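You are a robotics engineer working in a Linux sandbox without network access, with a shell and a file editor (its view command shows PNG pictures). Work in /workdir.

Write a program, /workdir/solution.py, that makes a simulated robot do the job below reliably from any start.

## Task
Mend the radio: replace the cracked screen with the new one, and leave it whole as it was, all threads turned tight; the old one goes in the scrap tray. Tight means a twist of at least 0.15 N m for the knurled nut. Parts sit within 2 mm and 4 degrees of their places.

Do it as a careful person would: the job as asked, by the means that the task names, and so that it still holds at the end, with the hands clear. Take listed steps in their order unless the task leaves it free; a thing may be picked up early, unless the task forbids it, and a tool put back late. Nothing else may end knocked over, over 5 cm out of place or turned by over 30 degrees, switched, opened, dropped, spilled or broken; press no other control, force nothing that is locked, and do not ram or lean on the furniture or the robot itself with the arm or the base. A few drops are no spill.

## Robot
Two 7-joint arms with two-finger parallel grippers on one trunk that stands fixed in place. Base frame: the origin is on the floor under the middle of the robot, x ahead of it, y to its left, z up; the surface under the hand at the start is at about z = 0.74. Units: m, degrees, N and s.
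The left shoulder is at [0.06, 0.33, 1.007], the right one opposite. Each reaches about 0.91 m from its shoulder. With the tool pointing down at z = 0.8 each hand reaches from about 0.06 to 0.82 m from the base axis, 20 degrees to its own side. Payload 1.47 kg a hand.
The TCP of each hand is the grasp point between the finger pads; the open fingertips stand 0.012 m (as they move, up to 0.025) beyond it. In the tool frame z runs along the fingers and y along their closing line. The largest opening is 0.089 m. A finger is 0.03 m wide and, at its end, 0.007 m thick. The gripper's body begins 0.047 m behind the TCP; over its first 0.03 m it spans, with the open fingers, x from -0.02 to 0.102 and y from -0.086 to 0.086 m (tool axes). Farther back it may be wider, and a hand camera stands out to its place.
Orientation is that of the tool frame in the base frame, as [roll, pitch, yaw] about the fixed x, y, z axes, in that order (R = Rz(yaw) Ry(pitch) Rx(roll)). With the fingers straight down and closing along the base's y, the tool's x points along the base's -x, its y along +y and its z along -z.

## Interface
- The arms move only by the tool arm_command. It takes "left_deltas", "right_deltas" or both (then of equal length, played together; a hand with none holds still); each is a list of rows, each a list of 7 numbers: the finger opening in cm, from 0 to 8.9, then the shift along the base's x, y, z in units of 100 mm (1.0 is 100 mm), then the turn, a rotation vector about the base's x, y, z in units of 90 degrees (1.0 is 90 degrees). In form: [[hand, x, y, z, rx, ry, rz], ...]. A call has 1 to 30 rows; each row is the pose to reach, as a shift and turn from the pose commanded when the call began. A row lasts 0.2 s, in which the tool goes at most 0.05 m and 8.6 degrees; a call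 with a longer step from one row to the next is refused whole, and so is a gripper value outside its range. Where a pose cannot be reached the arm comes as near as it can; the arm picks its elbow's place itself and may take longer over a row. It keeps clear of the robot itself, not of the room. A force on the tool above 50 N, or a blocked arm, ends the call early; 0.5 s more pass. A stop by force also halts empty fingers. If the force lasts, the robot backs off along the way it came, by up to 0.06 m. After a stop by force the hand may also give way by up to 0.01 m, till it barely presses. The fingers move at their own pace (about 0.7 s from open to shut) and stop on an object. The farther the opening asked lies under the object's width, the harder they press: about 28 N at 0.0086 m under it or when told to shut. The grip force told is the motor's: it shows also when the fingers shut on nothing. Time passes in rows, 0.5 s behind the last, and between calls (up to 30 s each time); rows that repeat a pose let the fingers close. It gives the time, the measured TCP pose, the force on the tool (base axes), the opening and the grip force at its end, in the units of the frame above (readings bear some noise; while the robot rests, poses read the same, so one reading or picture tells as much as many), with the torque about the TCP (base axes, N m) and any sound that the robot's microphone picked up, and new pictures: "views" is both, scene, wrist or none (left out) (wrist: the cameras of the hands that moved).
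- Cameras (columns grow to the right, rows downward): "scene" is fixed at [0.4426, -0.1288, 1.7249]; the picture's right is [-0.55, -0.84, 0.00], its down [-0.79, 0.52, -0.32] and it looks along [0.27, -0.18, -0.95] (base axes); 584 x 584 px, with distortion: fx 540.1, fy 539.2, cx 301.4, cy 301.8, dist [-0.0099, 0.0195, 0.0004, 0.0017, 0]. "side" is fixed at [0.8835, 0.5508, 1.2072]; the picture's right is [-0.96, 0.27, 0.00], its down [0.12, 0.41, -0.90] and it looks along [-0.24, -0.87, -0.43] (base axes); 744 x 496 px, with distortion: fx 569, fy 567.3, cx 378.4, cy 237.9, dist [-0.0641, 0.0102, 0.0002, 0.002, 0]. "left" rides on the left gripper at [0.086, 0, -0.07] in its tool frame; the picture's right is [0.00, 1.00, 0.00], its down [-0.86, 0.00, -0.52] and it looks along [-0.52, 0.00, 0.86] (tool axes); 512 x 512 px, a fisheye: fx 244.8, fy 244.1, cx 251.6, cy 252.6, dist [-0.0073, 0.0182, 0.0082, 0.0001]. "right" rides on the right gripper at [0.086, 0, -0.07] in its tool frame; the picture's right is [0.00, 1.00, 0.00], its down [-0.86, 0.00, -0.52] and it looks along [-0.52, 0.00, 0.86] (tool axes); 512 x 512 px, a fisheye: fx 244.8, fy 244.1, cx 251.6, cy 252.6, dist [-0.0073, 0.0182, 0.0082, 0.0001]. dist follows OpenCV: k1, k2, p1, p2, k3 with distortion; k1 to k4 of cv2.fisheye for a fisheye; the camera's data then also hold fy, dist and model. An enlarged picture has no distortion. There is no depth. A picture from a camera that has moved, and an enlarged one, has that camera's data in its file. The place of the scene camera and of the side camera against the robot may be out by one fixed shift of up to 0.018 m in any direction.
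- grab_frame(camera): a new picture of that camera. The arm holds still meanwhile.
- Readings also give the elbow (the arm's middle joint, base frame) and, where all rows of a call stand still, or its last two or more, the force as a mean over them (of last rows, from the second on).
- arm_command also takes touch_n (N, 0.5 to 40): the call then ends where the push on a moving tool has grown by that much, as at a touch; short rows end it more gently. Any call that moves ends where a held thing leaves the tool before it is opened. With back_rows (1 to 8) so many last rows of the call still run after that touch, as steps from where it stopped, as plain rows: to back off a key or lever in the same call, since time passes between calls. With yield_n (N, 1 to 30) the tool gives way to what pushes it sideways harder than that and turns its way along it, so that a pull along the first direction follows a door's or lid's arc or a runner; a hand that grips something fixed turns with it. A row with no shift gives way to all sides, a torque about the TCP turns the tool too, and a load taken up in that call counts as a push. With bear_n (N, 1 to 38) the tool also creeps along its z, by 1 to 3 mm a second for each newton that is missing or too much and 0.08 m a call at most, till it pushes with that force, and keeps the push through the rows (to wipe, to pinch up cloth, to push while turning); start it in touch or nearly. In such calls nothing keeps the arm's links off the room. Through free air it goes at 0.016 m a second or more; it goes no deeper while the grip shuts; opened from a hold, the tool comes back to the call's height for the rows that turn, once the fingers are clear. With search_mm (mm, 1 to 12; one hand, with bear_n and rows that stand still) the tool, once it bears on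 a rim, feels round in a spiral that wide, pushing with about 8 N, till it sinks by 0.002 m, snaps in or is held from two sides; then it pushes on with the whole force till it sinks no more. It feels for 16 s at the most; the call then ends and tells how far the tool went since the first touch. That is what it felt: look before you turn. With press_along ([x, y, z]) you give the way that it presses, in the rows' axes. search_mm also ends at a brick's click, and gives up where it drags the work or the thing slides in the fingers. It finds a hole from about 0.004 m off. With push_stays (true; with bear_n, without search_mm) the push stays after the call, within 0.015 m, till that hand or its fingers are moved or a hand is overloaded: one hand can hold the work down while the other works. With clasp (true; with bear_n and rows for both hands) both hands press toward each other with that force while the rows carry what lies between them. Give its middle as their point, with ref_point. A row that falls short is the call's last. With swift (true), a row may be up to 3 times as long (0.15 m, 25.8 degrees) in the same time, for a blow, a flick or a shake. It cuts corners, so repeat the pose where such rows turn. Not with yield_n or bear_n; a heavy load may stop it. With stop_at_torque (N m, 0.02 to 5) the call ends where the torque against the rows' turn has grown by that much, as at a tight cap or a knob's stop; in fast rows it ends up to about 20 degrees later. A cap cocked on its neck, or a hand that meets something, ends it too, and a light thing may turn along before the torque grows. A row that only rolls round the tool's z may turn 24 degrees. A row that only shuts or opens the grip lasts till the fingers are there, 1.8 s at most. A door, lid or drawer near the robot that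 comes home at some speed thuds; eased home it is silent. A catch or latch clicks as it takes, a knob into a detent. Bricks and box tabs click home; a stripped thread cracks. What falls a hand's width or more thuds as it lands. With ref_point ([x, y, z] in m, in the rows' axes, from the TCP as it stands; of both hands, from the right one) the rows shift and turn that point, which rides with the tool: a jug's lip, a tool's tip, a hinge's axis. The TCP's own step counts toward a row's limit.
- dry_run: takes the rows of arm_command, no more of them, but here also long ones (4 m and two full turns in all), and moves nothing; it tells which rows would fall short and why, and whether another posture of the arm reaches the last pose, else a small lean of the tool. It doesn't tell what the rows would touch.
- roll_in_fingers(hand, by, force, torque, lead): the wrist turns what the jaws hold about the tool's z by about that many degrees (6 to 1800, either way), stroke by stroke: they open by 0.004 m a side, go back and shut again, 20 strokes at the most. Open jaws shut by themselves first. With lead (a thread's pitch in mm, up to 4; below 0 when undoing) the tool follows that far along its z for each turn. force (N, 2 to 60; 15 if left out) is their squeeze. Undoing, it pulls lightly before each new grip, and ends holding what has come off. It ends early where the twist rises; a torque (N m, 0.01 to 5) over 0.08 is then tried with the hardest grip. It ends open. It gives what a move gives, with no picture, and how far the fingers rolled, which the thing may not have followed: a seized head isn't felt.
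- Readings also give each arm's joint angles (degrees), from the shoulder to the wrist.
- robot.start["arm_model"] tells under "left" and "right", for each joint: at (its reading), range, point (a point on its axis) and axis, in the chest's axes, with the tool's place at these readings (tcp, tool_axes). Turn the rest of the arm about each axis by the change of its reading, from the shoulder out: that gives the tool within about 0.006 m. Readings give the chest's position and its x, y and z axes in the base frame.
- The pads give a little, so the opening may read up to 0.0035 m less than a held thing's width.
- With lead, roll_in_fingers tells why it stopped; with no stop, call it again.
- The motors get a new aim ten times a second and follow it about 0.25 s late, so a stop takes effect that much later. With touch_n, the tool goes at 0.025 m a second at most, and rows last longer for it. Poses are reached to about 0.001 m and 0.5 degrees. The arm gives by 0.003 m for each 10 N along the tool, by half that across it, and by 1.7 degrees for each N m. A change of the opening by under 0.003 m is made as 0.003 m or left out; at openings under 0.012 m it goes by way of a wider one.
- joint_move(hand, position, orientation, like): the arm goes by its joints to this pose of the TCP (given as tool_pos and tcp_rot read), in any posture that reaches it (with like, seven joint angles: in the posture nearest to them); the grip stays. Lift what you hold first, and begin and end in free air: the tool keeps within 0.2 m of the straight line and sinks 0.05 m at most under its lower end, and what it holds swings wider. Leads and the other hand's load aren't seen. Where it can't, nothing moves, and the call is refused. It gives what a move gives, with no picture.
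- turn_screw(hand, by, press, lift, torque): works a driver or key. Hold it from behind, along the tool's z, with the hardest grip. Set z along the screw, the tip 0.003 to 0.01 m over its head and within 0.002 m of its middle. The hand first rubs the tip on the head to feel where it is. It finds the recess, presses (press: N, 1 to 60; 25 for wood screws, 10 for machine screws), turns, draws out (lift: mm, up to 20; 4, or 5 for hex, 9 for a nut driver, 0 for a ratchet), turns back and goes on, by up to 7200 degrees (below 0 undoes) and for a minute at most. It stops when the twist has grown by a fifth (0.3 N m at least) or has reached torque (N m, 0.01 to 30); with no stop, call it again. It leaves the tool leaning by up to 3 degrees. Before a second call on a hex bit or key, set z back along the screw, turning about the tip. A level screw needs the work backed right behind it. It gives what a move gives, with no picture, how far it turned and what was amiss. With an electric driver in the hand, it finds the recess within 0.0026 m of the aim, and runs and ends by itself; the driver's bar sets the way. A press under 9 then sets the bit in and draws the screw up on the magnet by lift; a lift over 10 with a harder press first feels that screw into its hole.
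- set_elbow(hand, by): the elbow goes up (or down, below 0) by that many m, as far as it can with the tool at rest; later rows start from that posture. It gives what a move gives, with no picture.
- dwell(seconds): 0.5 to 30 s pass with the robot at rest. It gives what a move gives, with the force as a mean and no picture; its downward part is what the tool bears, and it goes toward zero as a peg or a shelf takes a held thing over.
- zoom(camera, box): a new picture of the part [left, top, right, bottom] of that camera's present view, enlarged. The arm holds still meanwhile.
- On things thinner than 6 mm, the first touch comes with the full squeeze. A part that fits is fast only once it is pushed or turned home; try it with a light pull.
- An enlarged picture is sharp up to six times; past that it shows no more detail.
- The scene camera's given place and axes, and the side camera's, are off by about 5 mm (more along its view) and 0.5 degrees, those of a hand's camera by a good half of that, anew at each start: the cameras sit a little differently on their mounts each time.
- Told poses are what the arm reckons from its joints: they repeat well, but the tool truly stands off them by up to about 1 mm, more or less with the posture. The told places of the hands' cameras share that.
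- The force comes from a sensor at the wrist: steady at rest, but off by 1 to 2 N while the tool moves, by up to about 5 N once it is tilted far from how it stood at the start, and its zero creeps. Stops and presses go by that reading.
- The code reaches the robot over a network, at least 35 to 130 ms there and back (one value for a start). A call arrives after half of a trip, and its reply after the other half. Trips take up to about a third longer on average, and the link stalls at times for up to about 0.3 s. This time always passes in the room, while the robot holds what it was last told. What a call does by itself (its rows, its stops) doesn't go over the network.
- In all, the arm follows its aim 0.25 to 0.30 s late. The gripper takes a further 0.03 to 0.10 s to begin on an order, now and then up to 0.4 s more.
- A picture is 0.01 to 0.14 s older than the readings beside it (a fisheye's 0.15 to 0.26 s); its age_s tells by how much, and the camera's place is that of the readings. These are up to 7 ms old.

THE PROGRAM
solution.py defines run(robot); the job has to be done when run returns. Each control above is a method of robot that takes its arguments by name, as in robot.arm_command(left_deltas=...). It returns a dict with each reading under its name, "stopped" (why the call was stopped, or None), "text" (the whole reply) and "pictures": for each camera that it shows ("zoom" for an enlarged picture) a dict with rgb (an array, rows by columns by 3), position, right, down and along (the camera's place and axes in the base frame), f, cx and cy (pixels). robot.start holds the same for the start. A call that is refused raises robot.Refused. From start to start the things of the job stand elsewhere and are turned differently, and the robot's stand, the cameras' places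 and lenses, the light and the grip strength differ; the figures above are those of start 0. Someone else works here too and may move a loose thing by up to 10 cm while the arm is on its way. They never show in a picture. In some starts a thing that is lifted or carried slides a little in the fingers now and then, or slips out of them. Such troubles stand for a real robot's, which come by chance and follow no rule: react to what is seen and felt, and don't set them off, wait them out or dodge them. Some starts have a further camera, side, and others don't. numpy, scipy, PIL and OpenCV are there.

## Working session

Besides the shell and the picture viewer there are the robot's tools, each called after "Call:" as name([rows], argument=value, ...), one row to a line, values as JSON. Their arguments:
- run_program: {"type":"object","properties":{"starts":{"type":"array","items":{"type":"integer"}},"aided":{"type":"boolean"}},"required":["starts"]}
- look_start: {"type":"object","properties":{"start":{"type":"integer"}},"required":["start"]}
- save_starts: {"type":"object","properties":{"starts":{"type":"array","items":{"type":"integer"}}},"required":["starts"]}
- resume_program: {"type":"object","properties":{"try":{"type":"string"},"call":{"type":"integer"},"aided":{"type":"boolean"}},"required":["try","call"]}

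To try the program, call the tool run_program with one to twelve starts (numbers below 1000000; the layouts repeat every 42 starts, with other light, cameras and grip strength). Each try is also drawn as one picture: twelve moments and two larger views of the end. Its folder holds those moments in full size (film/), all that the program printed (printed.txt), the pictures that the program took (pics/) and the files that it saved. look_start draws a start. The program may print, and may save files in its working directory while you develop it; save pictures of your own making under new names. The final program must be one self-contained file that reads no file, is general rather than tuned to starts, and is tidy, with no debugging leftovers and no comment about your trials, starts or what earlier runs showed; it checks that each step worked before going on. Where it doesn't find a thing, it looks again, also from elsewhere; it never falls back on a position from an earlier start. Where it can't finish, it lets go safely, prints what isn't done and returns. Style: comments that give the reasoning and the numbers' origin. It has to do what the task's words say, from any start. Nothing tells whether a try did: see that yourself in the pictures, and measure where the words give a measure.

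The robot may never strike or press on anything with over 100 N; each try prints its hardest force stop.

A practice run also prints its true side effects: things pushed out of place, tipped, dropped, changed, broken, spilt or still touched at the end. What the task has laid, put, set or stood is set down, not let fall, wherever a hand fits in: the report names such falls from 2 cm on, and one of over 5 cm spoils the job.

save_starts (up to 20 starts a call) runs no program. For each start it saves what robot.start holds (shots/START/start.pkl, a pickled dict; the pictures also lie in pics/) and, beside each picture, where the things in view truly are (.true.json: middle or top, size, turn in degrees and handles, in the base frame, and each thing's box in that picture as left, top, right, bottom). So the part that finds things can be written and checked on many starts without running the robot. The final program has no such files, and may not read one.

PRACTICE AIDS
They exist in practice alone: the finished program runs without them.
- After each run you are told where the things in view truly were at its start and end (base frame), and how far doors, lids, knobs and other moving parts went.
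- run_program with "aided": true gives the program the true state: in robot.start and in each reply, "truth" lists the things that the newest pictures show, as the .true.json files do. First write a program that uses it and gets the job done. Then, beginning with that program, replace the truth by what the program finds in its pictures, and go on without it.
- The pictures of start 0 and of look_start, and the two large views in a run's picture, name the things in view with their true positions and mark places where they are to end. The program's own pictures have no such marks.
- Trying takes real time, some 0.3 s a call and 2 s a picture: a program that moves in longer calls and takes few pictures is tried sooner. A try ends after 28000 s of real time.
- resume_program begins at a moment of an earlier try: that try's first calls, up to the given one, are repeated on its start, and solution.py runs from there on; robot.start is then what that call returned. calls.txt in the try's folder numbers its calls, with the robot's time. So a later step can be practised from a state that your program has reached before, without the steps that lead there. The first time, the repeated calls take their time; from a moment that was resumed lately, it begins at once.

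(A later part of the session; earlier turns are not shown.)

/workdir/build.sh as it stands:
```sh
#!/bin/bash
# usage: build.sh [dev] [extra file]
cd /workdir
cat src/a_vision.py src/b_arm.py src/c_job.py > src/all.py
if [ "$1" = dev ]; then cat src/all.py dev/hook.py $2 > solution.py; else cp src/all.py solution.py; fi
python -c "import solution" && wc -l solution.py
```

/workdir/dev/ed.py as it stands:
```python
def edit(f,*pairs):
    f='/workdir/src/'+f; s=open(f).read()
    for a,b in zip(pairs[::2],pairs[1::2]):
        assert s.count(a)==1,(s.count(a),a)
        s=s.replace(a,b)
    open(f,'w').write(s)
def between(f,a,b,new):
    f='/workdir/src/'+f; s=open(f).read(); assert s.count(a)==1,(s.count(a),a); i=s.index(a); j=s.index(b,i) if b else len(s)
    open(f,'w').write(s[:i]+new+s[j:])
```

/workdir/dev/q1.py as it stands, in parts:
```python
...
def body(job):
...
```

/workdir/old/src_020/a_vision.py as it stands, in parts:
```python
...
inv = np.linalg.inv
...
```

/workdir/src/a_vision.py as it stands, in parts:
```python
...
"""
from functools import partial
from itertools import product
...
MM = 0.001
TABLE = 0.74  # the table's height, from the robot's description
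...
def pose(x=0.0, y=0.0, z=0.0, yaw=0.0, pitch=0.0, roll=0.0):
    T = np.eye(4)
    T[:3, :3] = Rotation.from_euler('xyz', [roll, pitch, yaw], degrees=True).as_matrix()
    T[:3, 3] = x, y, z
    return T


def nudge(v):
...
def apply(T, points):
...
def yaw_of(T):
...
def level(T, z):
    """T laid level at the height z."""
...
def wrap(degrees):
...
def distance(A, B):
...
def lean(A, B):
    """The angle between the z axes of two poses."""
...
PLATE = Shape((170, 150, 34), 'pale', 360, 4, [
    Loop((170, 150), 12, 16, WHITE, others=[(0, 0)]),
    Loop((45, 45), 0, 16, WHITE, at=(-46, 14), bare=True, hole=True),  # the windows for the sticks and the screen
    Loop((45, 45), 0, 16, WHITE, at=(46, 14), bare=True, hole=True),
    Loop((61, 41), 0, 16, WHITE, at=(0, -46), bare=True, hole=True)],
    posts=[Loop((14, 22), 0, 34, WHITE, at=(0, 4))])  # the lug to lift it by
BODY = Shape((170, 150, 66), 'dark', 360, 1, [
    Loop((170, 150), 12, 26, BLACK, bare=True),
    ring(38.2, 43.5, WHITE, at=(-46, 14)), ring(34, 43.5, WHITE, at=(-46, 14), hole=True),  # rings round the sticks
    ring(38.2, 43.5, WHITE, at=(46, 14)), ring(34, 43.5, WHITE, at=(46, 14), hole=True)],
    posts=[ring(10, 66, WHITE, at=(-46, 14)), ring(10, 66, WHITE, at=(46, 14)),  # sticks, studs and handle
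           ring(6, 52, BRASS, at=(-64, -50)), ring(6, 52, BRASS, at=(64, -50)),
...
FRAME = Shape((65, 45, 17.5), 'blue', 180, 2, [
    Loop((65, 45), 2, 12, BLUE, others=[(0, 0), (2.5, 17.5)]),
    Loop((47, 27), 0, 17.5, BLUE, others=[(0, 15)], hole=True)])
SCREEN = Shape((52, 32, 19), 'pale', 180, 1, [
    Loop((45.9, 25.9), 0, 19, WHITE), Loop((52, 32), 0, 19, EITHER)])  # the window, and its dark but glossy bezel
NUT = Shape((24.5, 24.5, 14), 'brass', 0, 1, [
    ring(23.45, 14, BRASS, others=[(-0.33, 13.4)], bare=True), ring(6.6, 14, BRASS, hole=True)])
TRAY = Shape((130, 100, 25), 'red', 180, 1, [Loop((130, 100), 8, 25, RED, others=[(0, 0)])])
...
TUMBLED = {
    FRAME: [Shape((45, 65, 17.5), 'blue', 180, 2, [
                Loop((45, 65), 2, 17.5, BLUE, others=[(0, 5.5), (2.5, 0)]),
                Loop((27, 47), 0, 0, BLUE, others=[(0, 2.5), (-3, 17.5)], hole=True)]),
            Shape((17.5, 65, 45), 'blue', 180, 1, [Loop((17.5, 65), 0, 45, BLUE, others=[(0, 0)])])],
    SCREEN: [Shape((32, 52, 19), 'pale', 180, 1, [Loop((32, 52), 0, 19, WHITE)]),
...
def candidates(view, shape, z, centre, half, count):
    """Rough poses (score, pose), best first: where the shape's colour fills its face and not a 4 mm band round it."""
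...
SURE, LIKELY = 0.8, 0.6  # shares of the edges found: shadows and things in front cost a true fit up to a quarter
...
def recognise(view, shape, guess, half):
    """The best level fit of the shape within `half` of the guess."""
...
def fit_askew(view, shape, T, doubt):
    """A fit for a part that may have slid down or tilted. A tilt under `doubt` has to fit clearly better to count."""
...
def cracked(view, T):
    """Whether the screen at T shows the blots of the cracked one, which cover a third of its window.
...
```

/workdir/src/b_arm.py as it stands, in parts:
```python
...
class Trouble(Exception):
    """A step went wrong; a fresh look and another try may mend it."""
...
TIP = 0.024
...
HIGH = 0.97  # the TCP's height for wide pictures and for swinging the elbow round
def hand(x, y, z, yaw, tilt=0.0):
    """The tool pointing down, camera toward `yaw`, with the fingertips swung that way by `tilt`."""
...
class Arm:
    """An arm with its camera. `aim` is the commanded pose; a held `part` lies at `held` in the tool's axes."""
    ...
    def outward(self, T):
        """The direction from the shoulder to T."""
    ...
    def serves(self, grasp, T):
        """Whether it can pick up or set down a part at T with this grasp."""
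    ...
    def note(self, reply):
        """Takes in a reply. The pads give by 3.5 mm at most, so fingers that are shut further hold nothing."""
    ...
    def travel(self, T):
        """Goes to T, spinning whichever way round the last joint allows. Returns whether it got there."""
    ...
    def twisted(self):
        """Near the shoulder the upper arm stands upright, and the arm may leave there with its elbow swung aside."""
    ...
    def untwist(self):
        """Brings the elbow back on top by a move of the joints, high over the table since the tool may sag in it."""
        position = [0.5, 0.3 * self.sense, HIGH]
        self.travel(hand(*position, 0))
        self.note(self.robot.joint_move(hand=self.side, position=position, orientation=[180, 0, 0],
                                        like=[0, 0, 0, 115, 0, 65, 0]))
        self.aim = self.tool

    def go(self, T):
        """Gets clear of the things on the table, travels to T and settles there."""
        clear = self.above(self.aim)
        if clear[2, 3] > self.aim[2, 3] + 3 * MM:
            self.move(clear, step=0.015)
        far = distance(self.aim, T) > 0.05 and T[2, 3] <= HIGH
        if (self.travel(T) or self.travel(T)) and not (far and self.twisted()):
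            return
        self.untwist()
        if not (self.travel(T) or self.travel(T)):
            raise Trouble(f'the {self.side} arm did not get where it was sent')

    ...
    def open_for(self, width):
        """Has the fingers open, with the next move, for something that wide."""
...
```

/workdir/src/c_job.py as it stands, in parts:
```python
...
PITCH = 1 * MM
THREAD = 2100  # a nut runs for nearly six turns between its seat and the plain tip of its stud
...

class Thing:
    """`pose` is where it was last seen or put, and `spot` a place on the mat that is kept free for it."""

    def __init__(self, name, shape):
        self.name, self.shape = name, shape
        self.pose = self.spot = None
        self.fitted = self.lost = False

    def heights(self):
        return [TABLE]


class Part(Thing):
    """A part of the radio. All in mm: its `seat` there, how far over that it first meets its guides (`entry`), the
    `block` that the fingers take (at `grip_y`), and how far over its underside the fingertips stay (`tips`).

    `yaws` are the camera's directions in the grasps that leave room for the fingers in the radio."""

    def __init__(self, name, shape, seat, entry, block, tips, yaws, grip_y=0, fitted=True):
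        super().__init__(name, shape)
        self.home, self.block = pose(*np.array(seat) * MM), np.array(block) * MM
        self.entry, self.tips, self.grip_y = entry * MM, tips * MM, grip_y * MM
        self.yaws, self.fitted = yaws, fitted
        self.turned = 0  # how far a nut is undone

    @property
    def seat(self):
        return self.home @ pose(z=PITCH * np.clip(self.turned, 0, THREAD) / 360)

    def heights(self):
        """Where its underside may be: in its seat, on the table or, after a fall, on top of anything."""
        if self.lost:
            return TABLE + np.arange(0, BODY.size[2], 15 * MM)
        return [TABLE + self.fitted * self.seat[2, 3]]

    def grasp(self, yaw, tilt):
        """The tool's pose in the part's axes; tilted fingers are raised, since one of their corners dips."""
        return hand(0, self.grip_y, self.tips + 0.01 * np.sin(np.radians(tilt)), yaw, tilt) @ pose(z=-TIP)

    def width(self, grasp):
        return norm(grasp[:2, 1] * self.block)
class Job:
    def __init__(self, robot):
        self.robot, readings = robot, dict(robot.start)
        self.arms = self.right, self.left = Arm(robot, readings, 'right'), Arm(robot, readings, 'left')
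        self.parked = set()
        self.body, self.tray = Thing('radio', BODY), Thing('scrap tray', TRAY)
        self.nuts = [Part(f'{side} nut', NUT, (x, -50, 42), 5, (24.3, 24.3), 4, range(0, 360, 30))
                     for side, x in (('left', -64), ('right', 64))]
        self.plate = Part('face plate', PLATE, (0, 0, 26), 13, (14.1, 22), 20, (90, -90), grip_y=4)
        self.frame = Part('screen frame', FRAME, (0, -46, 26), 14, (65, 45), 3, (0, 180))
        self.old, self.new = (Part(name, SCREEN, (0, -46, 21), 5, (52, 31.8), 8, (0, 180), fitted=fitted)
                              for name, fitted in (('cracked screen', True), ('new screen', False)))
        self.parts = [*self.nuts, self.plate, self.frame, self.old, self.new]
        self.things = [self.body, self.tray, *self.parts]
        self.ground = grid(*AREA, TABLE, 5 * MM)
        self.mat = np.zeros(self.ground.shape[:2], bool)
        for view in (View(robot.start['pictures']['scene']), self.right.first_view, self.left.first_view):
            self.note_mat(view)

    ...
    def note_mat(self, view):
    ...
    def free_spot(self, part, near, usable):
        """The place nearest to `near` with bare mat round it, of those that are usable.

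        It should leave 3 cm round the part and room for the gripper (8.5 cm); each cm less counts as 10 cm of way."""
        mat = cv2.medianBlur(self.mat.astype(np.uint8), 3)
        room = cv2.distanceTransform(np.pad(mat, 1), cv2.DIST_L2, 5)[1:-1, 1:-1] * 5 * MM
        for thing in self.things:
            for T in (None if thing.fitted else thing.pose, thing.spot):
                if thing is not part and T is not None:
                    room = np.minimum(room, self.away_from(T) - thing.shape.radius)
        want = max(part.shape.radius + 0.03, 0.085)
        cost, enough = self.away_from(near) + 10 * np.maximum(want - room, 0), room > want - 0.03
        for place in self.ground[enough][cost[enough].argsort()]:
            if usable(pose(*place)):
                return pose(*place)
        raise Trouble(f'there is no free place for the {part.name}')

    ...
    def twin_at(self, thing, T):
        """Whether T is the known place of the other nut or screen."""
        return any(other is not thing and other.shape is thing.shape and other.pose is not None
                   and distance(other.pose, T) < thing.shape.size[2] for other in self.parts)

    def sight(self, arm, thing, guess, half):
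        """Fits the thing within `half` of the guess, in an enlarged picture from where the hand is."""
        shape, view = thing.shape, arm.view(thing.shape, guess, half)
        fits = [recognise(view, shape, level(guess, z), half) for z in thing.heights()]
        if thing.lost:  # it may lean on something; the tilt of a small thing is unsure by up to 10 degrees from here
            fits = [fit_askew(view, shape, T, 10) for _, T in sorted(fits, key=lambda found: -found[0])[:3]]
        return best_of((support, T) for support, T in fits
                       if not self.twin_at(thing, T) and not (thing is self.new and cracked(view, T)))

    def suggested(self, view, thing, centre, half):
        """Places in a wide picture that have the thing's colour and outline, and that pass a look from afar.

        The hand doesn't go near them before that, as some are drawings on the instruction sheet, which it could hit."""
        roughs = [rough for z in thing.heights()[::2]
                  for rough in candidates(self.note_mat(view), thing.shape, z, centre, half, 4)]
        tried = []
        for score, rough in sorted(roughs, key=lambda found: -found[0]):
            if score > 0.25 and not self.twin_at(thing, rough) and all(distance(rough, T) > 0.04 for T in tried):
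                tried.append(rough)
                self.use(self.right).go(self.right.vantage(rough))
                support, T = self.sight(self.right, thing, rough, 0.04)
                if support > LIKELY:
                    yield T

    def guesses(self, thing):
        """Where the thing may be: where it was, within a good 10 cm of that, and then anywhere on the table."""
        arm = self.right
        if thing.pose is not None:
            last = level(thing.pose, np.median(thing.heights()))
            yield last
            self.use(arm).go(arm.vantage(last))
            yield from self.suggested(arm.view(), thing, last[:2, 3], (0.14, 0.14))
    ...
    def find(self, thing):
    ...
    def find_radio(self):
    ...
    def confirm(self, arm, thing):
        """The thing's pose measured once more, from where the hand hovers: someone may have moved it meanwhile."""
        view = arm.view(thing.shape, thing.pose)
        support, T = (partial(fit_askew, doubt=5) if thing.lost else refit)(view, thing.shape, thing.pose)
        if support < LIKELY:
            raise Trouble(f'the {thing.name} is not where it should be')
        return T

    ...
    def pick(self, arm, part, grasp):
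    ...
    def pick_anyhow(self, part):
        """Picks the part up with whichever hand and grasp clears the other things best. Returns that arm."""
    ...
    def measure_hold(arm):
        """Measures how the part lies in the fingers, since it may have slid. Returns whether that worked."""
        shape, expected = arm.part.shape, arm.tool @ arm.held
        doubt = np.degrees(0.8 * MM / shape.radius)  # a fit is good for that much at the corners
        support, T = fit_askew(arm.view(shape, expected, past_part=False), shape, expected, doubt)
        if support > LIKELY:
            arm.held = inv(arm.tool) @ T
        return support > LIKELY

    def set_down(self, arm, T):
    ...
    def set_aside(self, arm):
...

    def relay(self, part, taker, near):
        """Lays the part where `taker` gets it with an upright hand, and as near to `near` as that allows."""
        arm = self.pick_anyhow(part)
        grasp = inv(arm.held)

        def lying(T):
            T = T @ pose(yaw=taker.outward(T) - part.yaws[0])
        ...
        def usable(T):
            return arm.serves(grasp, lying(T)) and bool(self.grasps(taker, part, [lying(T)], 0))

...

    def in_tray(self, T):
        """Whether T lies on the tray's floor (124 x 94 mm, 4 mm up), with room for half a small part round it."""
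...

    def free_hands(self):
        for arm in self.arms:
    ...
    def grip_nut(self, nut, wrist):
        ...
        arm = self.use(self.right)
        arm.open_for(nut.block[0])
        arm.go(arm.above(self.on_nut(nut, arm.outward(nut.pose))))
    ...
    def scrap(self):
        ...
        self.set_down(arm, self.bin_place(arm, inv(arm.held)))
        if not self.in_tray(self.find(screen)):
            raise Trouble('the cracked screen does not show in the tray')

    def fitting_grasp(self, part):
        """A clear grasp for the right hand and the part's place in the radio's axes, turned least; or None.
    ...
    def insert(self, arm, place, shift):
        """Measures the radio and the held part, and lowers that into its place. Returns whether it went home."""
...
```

```bash
cd /workdir && python - <<'E'
import sys; sys.path.insert(0,'dev')
from ed import *
between('c_job.py','class Thing:','        self.parts = [*self.nuts',
'''class Thing:
    """`pose` is where it was last seen or put, and `spot` a place on the mat that is kept free for it."""

    def __init__(self, name, shape):
        self.name, self.upright, self.shape = name, shape, shape
        self.pose = self.spot = None
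        self.fitted = self.lost = False

    @property
    def tumbled(self):
        return self.shape is not self.upright

    def heights(self):
        return [TABLE]


class Part(Thing):
    """A part of the radio. All in mm: its `seat` there, how far over that it first meets its guides (`entry`), and
    how far over its underside the fingertips stay (`tips`)."""

    def __init__(self, name, shape, seat, entry, tips, fitted=True):
        super().__init__(name, shape)
        self.home, self.entry, self.tips, self.fitted = pose(*np.array(seat) * MM), entry * MM, tips * MM, fitted
        self.turned = 0  # how far a nut is undone

    @property
    def seat(self):
        return self.home @ pose(z=PITCH * np.clip(self.turned, 0, THREAD) / 360)

    @property
    def yaws(self):
        """The camera's directions in the grasps that leave room for the fingers in the radio."""
        return (0, 180) if self.shape.period else range(0, 360, 30)

    def heights(self):
        """Where its underside may be. After a fall, that is also on the loose plate, the radio or its sticks."""
        if self.lost:
            return sorted(TABLE + np.r_[np.array([0, 16, 26, 42, 56]) * MM, self.seat[2, 3]])
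        return [TABLE + self.fitted * self.seat[2, 3]]

    def grasp(self, yaw, tilt):
        """The tool's pose in the part's axes; tilted fingers are raised, since one of their corners dips."""
        tips = max(self.tips, self.shape.size[2] - 30 * MM)
        return hand(0, 0, tips + 0.01 * np.sin(np.radians(tilt)), yaw, tilt) @ pose(z=-TIP)

    def width(self, grasp):
        return norm(grasp[:2, 1] * self.shape.size[:2])


class Plate(Part):
    """It is taken by its lug, which stands 4 mm off its middle."""
    yaws = 90, -90

    def grasp(self, yaw, tilt):
        return pose(y=4 * MM) @ super().grasp(yaw, tilt)

    def width(self, grasp):
        return norm(grasp[:2, 1] * (14, 22)) * MM


class Job:
    def __init__(self, robot):
        self.robot, readings = robot, dict(robot.start)
        self.arms = self.right, self.left = Arm(robot, readings, 'right'), Arm(robot, readings, 'left')
        self.parked = set()
        self.body, self.tray = Thing('radio', BODY), Thing('scrap tray', TRAY)
        self.nuts = [Part(f'{side} nut', NUT, (x, -50, 42), 5, 4) for side, x in (('left', -64), ('right', 64))]
        self.plate = Plate('face plate', PLATE, (0, 0, 26), 13, 20)
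        self.frame = Part('screen frame', FRAME, (0, -46, 26), 14, 3)
        self.old = Part('cracked screen', SCREEN, (0, -46, 21), 5, 8)
        self.new = Part('new screen', SCREEN, (0, -46, 21), 5, 8, fitted=False)
''')
edit('c_job.py',
'''        It should leave 3 cm round the part and room for the gripper (8.5 cm); each cm less counts as 10 cm of way."""''',
'''        It should leave 3 cm round the part, and room for the gripper: 8.5 cm, or 14 cm to turn a part over. Each cm
        less counts as 10 cm of way."""''',
'''want = max(part.shape.radius + 0.03, 0.085)''','''want = max(part.shape.radius + 0.03, 0.14 if part.tumbled else 0.085)''',
'''other.shape is thing.shape and''','''other.upright is thing.upright and''',
'''arm.open_for(nut.block[0])''','''arm.open_for(NUT.size[0])''')
between('c_job.py','    def sight(self','        tried = []',
'''    def sight(self, arm, thing, guess, half):
        """Fits the thing within `half` of the guess, in an enlarged picture from where the hand is.

        Returns the share of its edges that were found and its pose, and notes which way up it lies."""
        view = arm.view(thing.shape, guess, half)

        def ranked(fits):
            return sorted(((support, T, shape) for support, T, shape in fits if not self.twin_at(thing, T)
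                           and not (thing is self.new and shape is SCREEN and cracked(view, T))),
                          key=lambda found: -found[0])

        def level_fits(heights):
            return ranked((*recognise(view, shape, level(guess, z), half), shape)
                          for z, shape in product(heights, thing.shapes()))

        fits = level_fits(thing.heights()[:1])
        if thing.lost and not (fits and fits[0][0] > SURE):  # it is not on the mat, and may lean on something
            fits = ranked(fits + level_fits(thing.heights()[1:]))[:3]
            if fits and fits[0][0] < 0.95:  # the tilt of a small thing is unsure by up to 10 degrees from here
                fits = ranked((*fit_askew(view, shape, T, 10), shape) for _, T, shape in fits)
        support, T, thing.shape = fits[0] if fits else (0.0, None, thing.shape)
        return support, T

    def suggested(self, view, thing, centre, half):
        """Places in a wide picture that have the thing's colour and outline, and that pass a look from afar.

        The hand doesn't go near them before that, as some are drawings on the instruction sheet, which it could hit."""
        self.note_mat(view)
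        roughs = [rough for z, shape in product(thing.heights()[::2], thing.shapes())
                  for rough in candidates(view, shape, z, centre, half, 4)]
''')
edit('c_job.py',
'''    def heights(self):
        return [TABLE]
''','''    def shapes(self):
        return [self.upright, *TUMBLED.get(self.upright, [])] if self.lost else [self.shape]

    def heights(self):
        return [TABLE]
''',
'''                return T
        raise Trouble(f'the {thing.name} is nowhere to be seen')''',
'''                return T
        thing.lost = thing in self.parts and not thing.fitted  # it may have been knocked over
        raise Trouble(f'the {thing.name} is nowhere to be seen')''',
'''        support, T = (partial(fit_askew, doubt=5) if thing.lost else refit)(view, thing.shape, thing.pose)
''','''        measure = partial(fit_askew, doubt=5) if thing.lost and not thing.tumbled else refit
        support, T = measure(view, thing.shape, thing.pose)
''',
'''Returns whether that worked."""
        shape, expected = arm.part.shape''','''Returns whether that worked."""
        if arm.part.tumbled:  # those outlines are too rough to tell a tilt by
            return False
        shape, expected = arm.part.shape''',
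'''    def relay(self, part, taker, near):
        """Lays the part where `taker` gets it with an upright hand, and as near to `near` as that allows."""''',
'''    def relay(self, part, taker, near, wanted=lambda T: True):
        """Lays the part at a wanted place where `taker` gets it with an upright hand, as near to `near` as may be."""''',
'''            return arm.serves(grasp, lying(T)) and bool(''','''            return wanted(T) and arm.serves(grasp, lying(T)) and bool(''')
between('c_job.py','    def in_tray(self, T):','    def free_hands',
'''    def turn_over(self, part):
        """Gives a tumbled part a quarter turn, or first lays it where the hand can do that.

        The fingers take it pointing 50 degrees ahead and set it down pointing 35 degrees back: that keeps the wrist
        over the radio's height and the camera 1 cm off the table. The part rocks the last 5 degrees by itself."""
        arm, (length, _, height) = self.right, part.shape.size

        def in_range(T):  # both tilts are reached from here
            return 0.45 < norm((T - arm.shoulder)[:2, 3]) < 0.53

        def off_course(yaw):
            return abs(wrap(yaw_of(part.pose) + yaw - arm.outward(part.pose)))

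        spot, yaw = self.free_spot(part, part.pose, in_range), min(part.yaws, key=off_course)
        if distance(part.pose, spot) > 0.03 or off_course(yaw) > 20:
            self.relay(part, arm, spot, in_range)
            return
        # The fingers are 30 mm wide. So placed, one corner passes 2 mm over the mat at first, and the other one
        # meets the mat after the turn while the part is within 4 mm of it.
        grasp = pose(yaw=yaw) @ hand(length / 2 - 4.5 * MM, 0, max(13.5 * MM, height / 2), 0, 50) @ pose(z=-TIP)
        self.pick(arm, part, grasp)
        self.set_down(arm, hand(*spot[:2, 3], TABLE + 8 * MM, arm.outward(spot), -35) @ pose(z=-TIP) @ arm.held)

    def in_tray(self, T):
        """Whether T lies over the tray's floor (124 x 94 mm), with room for half a small part round it."""
        return (abs(apply(inv(self.tray.pose), T[:3, 3])) < [0.052, 0.037, TRAY.size[2] / 2]).all()

    def rescue(self, part):
        """Finds a part that has fallen, and handles it till it shows upright on the mat or on its own stud."""
        if part in self.nuts:  # on its stud it may be fast already, and would take the radio along
            self.find_radio()
        for _ in range(8):  # three quarter turns at most, and the part may have to be laid anew for each
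            T = self.find(part)
            if part.tumbled:
                self.turn_over(part)
                continue
            on_mat = T[2, 3] < TABLE + 2.5 * MM and lean(T, np.eye(4)) < 5 and not self.in_tray(T)
            on_stud = part in self.nuts and self.plate.fitted and distance(T, self.body.pose @ part.seat) < 4 * MM
            if on_mat or on_stud:
                part.fitted, part.lost = on_stud, False
                return
            self.set_aside(self.pick_anyhow(part))
            part.lost = True
        raise Trouble(f'the {part.name} does not come to lie upright')

''')
edit('c_job.py','''        if not self.in_tray(self.find(screen)):
            raise Trouble('the cracked screen does not show in the tray')
''','''        if not self.in_tray(self.find(screen)):
            raise Trouble('the cracked screen does not show in the tray')
        screen.lost = False
''')
edit('b_arm.py','''        self.note(self.robot.joint_move(hand=self.side, position=position, orientation=[180, 0, 0],
                                        like=[0, 0, 0, 115, 0, 65, 0]))
''','''        with suppress(self.robot.Refused):  # then the arm goes on as it is
            self.note(self.robot.joint_move(hand=self.side, position=position, orientation=[180, 0, 0],
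                                            like=[0, 0, 0, 115, 0, 65, 0]))
''',
'''        far = distance(self.aim, T) > 0.05 and T[2, 3] <= HIGH
        if (self.travel(T) or self.travel(T)) and not (far and self.twisted()):''',
'''        at_leisure = not self.part and distance(self.aim, T) > 0.05 and T[2, 3] <= HIGH
        if (self.travel(T) or self.travel(T)) and not (at_leisure and self.twisted()):''')
edit('a_vision.py','from functools import partial','from contextlib import suppress\nfrom functools import partial')
E
./build.sh dev; grep -n "block\|grip_y" src/*.py | grep -v blocker; python dev/mock.py 2>&1 | cut -c1-200
```

```text
1456 solution.py
0 OK t 684 tilt 20 {'right', 'left'} [] ['the radio is mended']
1 OK t 638 tilt 0 {'right'} [] ['the radio is mended']
2 OK t 667 tilt 5 {'right'} [] ['the radio is mended']
3 OK t 690 tilt 20 {'right', 'left'} [] ['the radio is mended']
4 OK t 680 tilt 5 {'right', 'left'} [] ['the radio is mended']
5 OK t 639 tilt 0 {'right'} [] ['the radio is mended']
6 OK t 681 tilt 0 {'right', 'left'} [] ['the radio is mended']
7 OK t 680 tilt 0 {'right', 'left'} [] ['the radio is mended']
8 OK t 643 tilt 0 {'right'} [] ['the radio is mended']
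9 OK t 688 tilt 0 {'right', 'left'} [] ['the radio is mended']
10 OK t 685 tilt 30 {'right', 'left'} [] ['the radio is mended']
11 OK t 717 tilt 20 {'right', 'left'} [] ['the radio is mended']
12 OK t 643 tilt 0 {'right'} [] ['the radio is mended']
13 OK t 683 tilt 0 {'right', 'left'} [] ['the radio is mended']
14 OK t 642 tilt 0 {'right'} [] ['the radio is mended']
15 OK t 686 tilt 25 {'right', 'left'} [] ['the radio is mended']
16 OK t 647 tilt 0 {'right'} [] ['the radio is mended']
17 OK t 680 tilt 0 {'right', 'left'} [] ['the radio is mended']
18 OK t 686 tilt 20 {'right', 'left'} [] ['the radio is mended']
19 OK t 639 tilt 0 {'right'} [] ['the radio is mended']
20 OK t 682 tilt 5 {'right', 'left'} [] ['the radio is mended']
21 OK t 705 tilt 5 {'right', 'left'} [] ['the radio is mended']
22 OK t 714 tilt 25 {'right', 'left'} [] ['the radio is mended']
23 OK t 643 tilt 0 {'right'} [] ['the radio is mended']
24 OK t 682 tilt 0 {'right', 'left'} [] ['the radio is mended']
25 OK t 665 tilt 10 {'right'} [] ['the radio is mended']
26 OK t 686 tilt 5 {'right', 'left'} [] ['the radio is mended']
27 OK t 680 tilt 0 {'right', 'left'} [] ['the radio is mended']
28 OK t 708 tilt 20 {'right', 'left'} [] ['the radio is mended']
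29 OK t 684 tilt 0 {'right', 'left'} [] ['the radio is mended']
30 OK t 642 tilt 0 {'right'} [] ['the radio is mended']
31 OK t 703 tilt 25 {'right', 'left'} [] ['the radio is mended']
32 OK t 708 tilt 20 {'right', 'left'} [] ['the radio is mended']
33 OK t 681 tilt 15 {'right', 'left'} [] ['the radio is mended']
34 OK t 685 tilt 0 {'right', 'left'} [] ['the radio is mended']
35 OK t 641 tilt 0 {'right'} [] ['the radio is mended']
36 OK t 705 tilt 10 {'right', 'left'} [] ['the radio is mended']
37 OK t 681 tilt 40 {'right', 'left'} [] ['the radio is mended']
38 OK t 665 tilt 10 {'right'} [] ['the radio is mended']
39 OK t 637 tilt 0 {'right'} [] ['the radio is mended']
40 OK t 643 tilt 0 {'right'} [] ['the radio is mended']
41 OK t 648 tilt 0 {'right'} [] ['the radio is mended']
```

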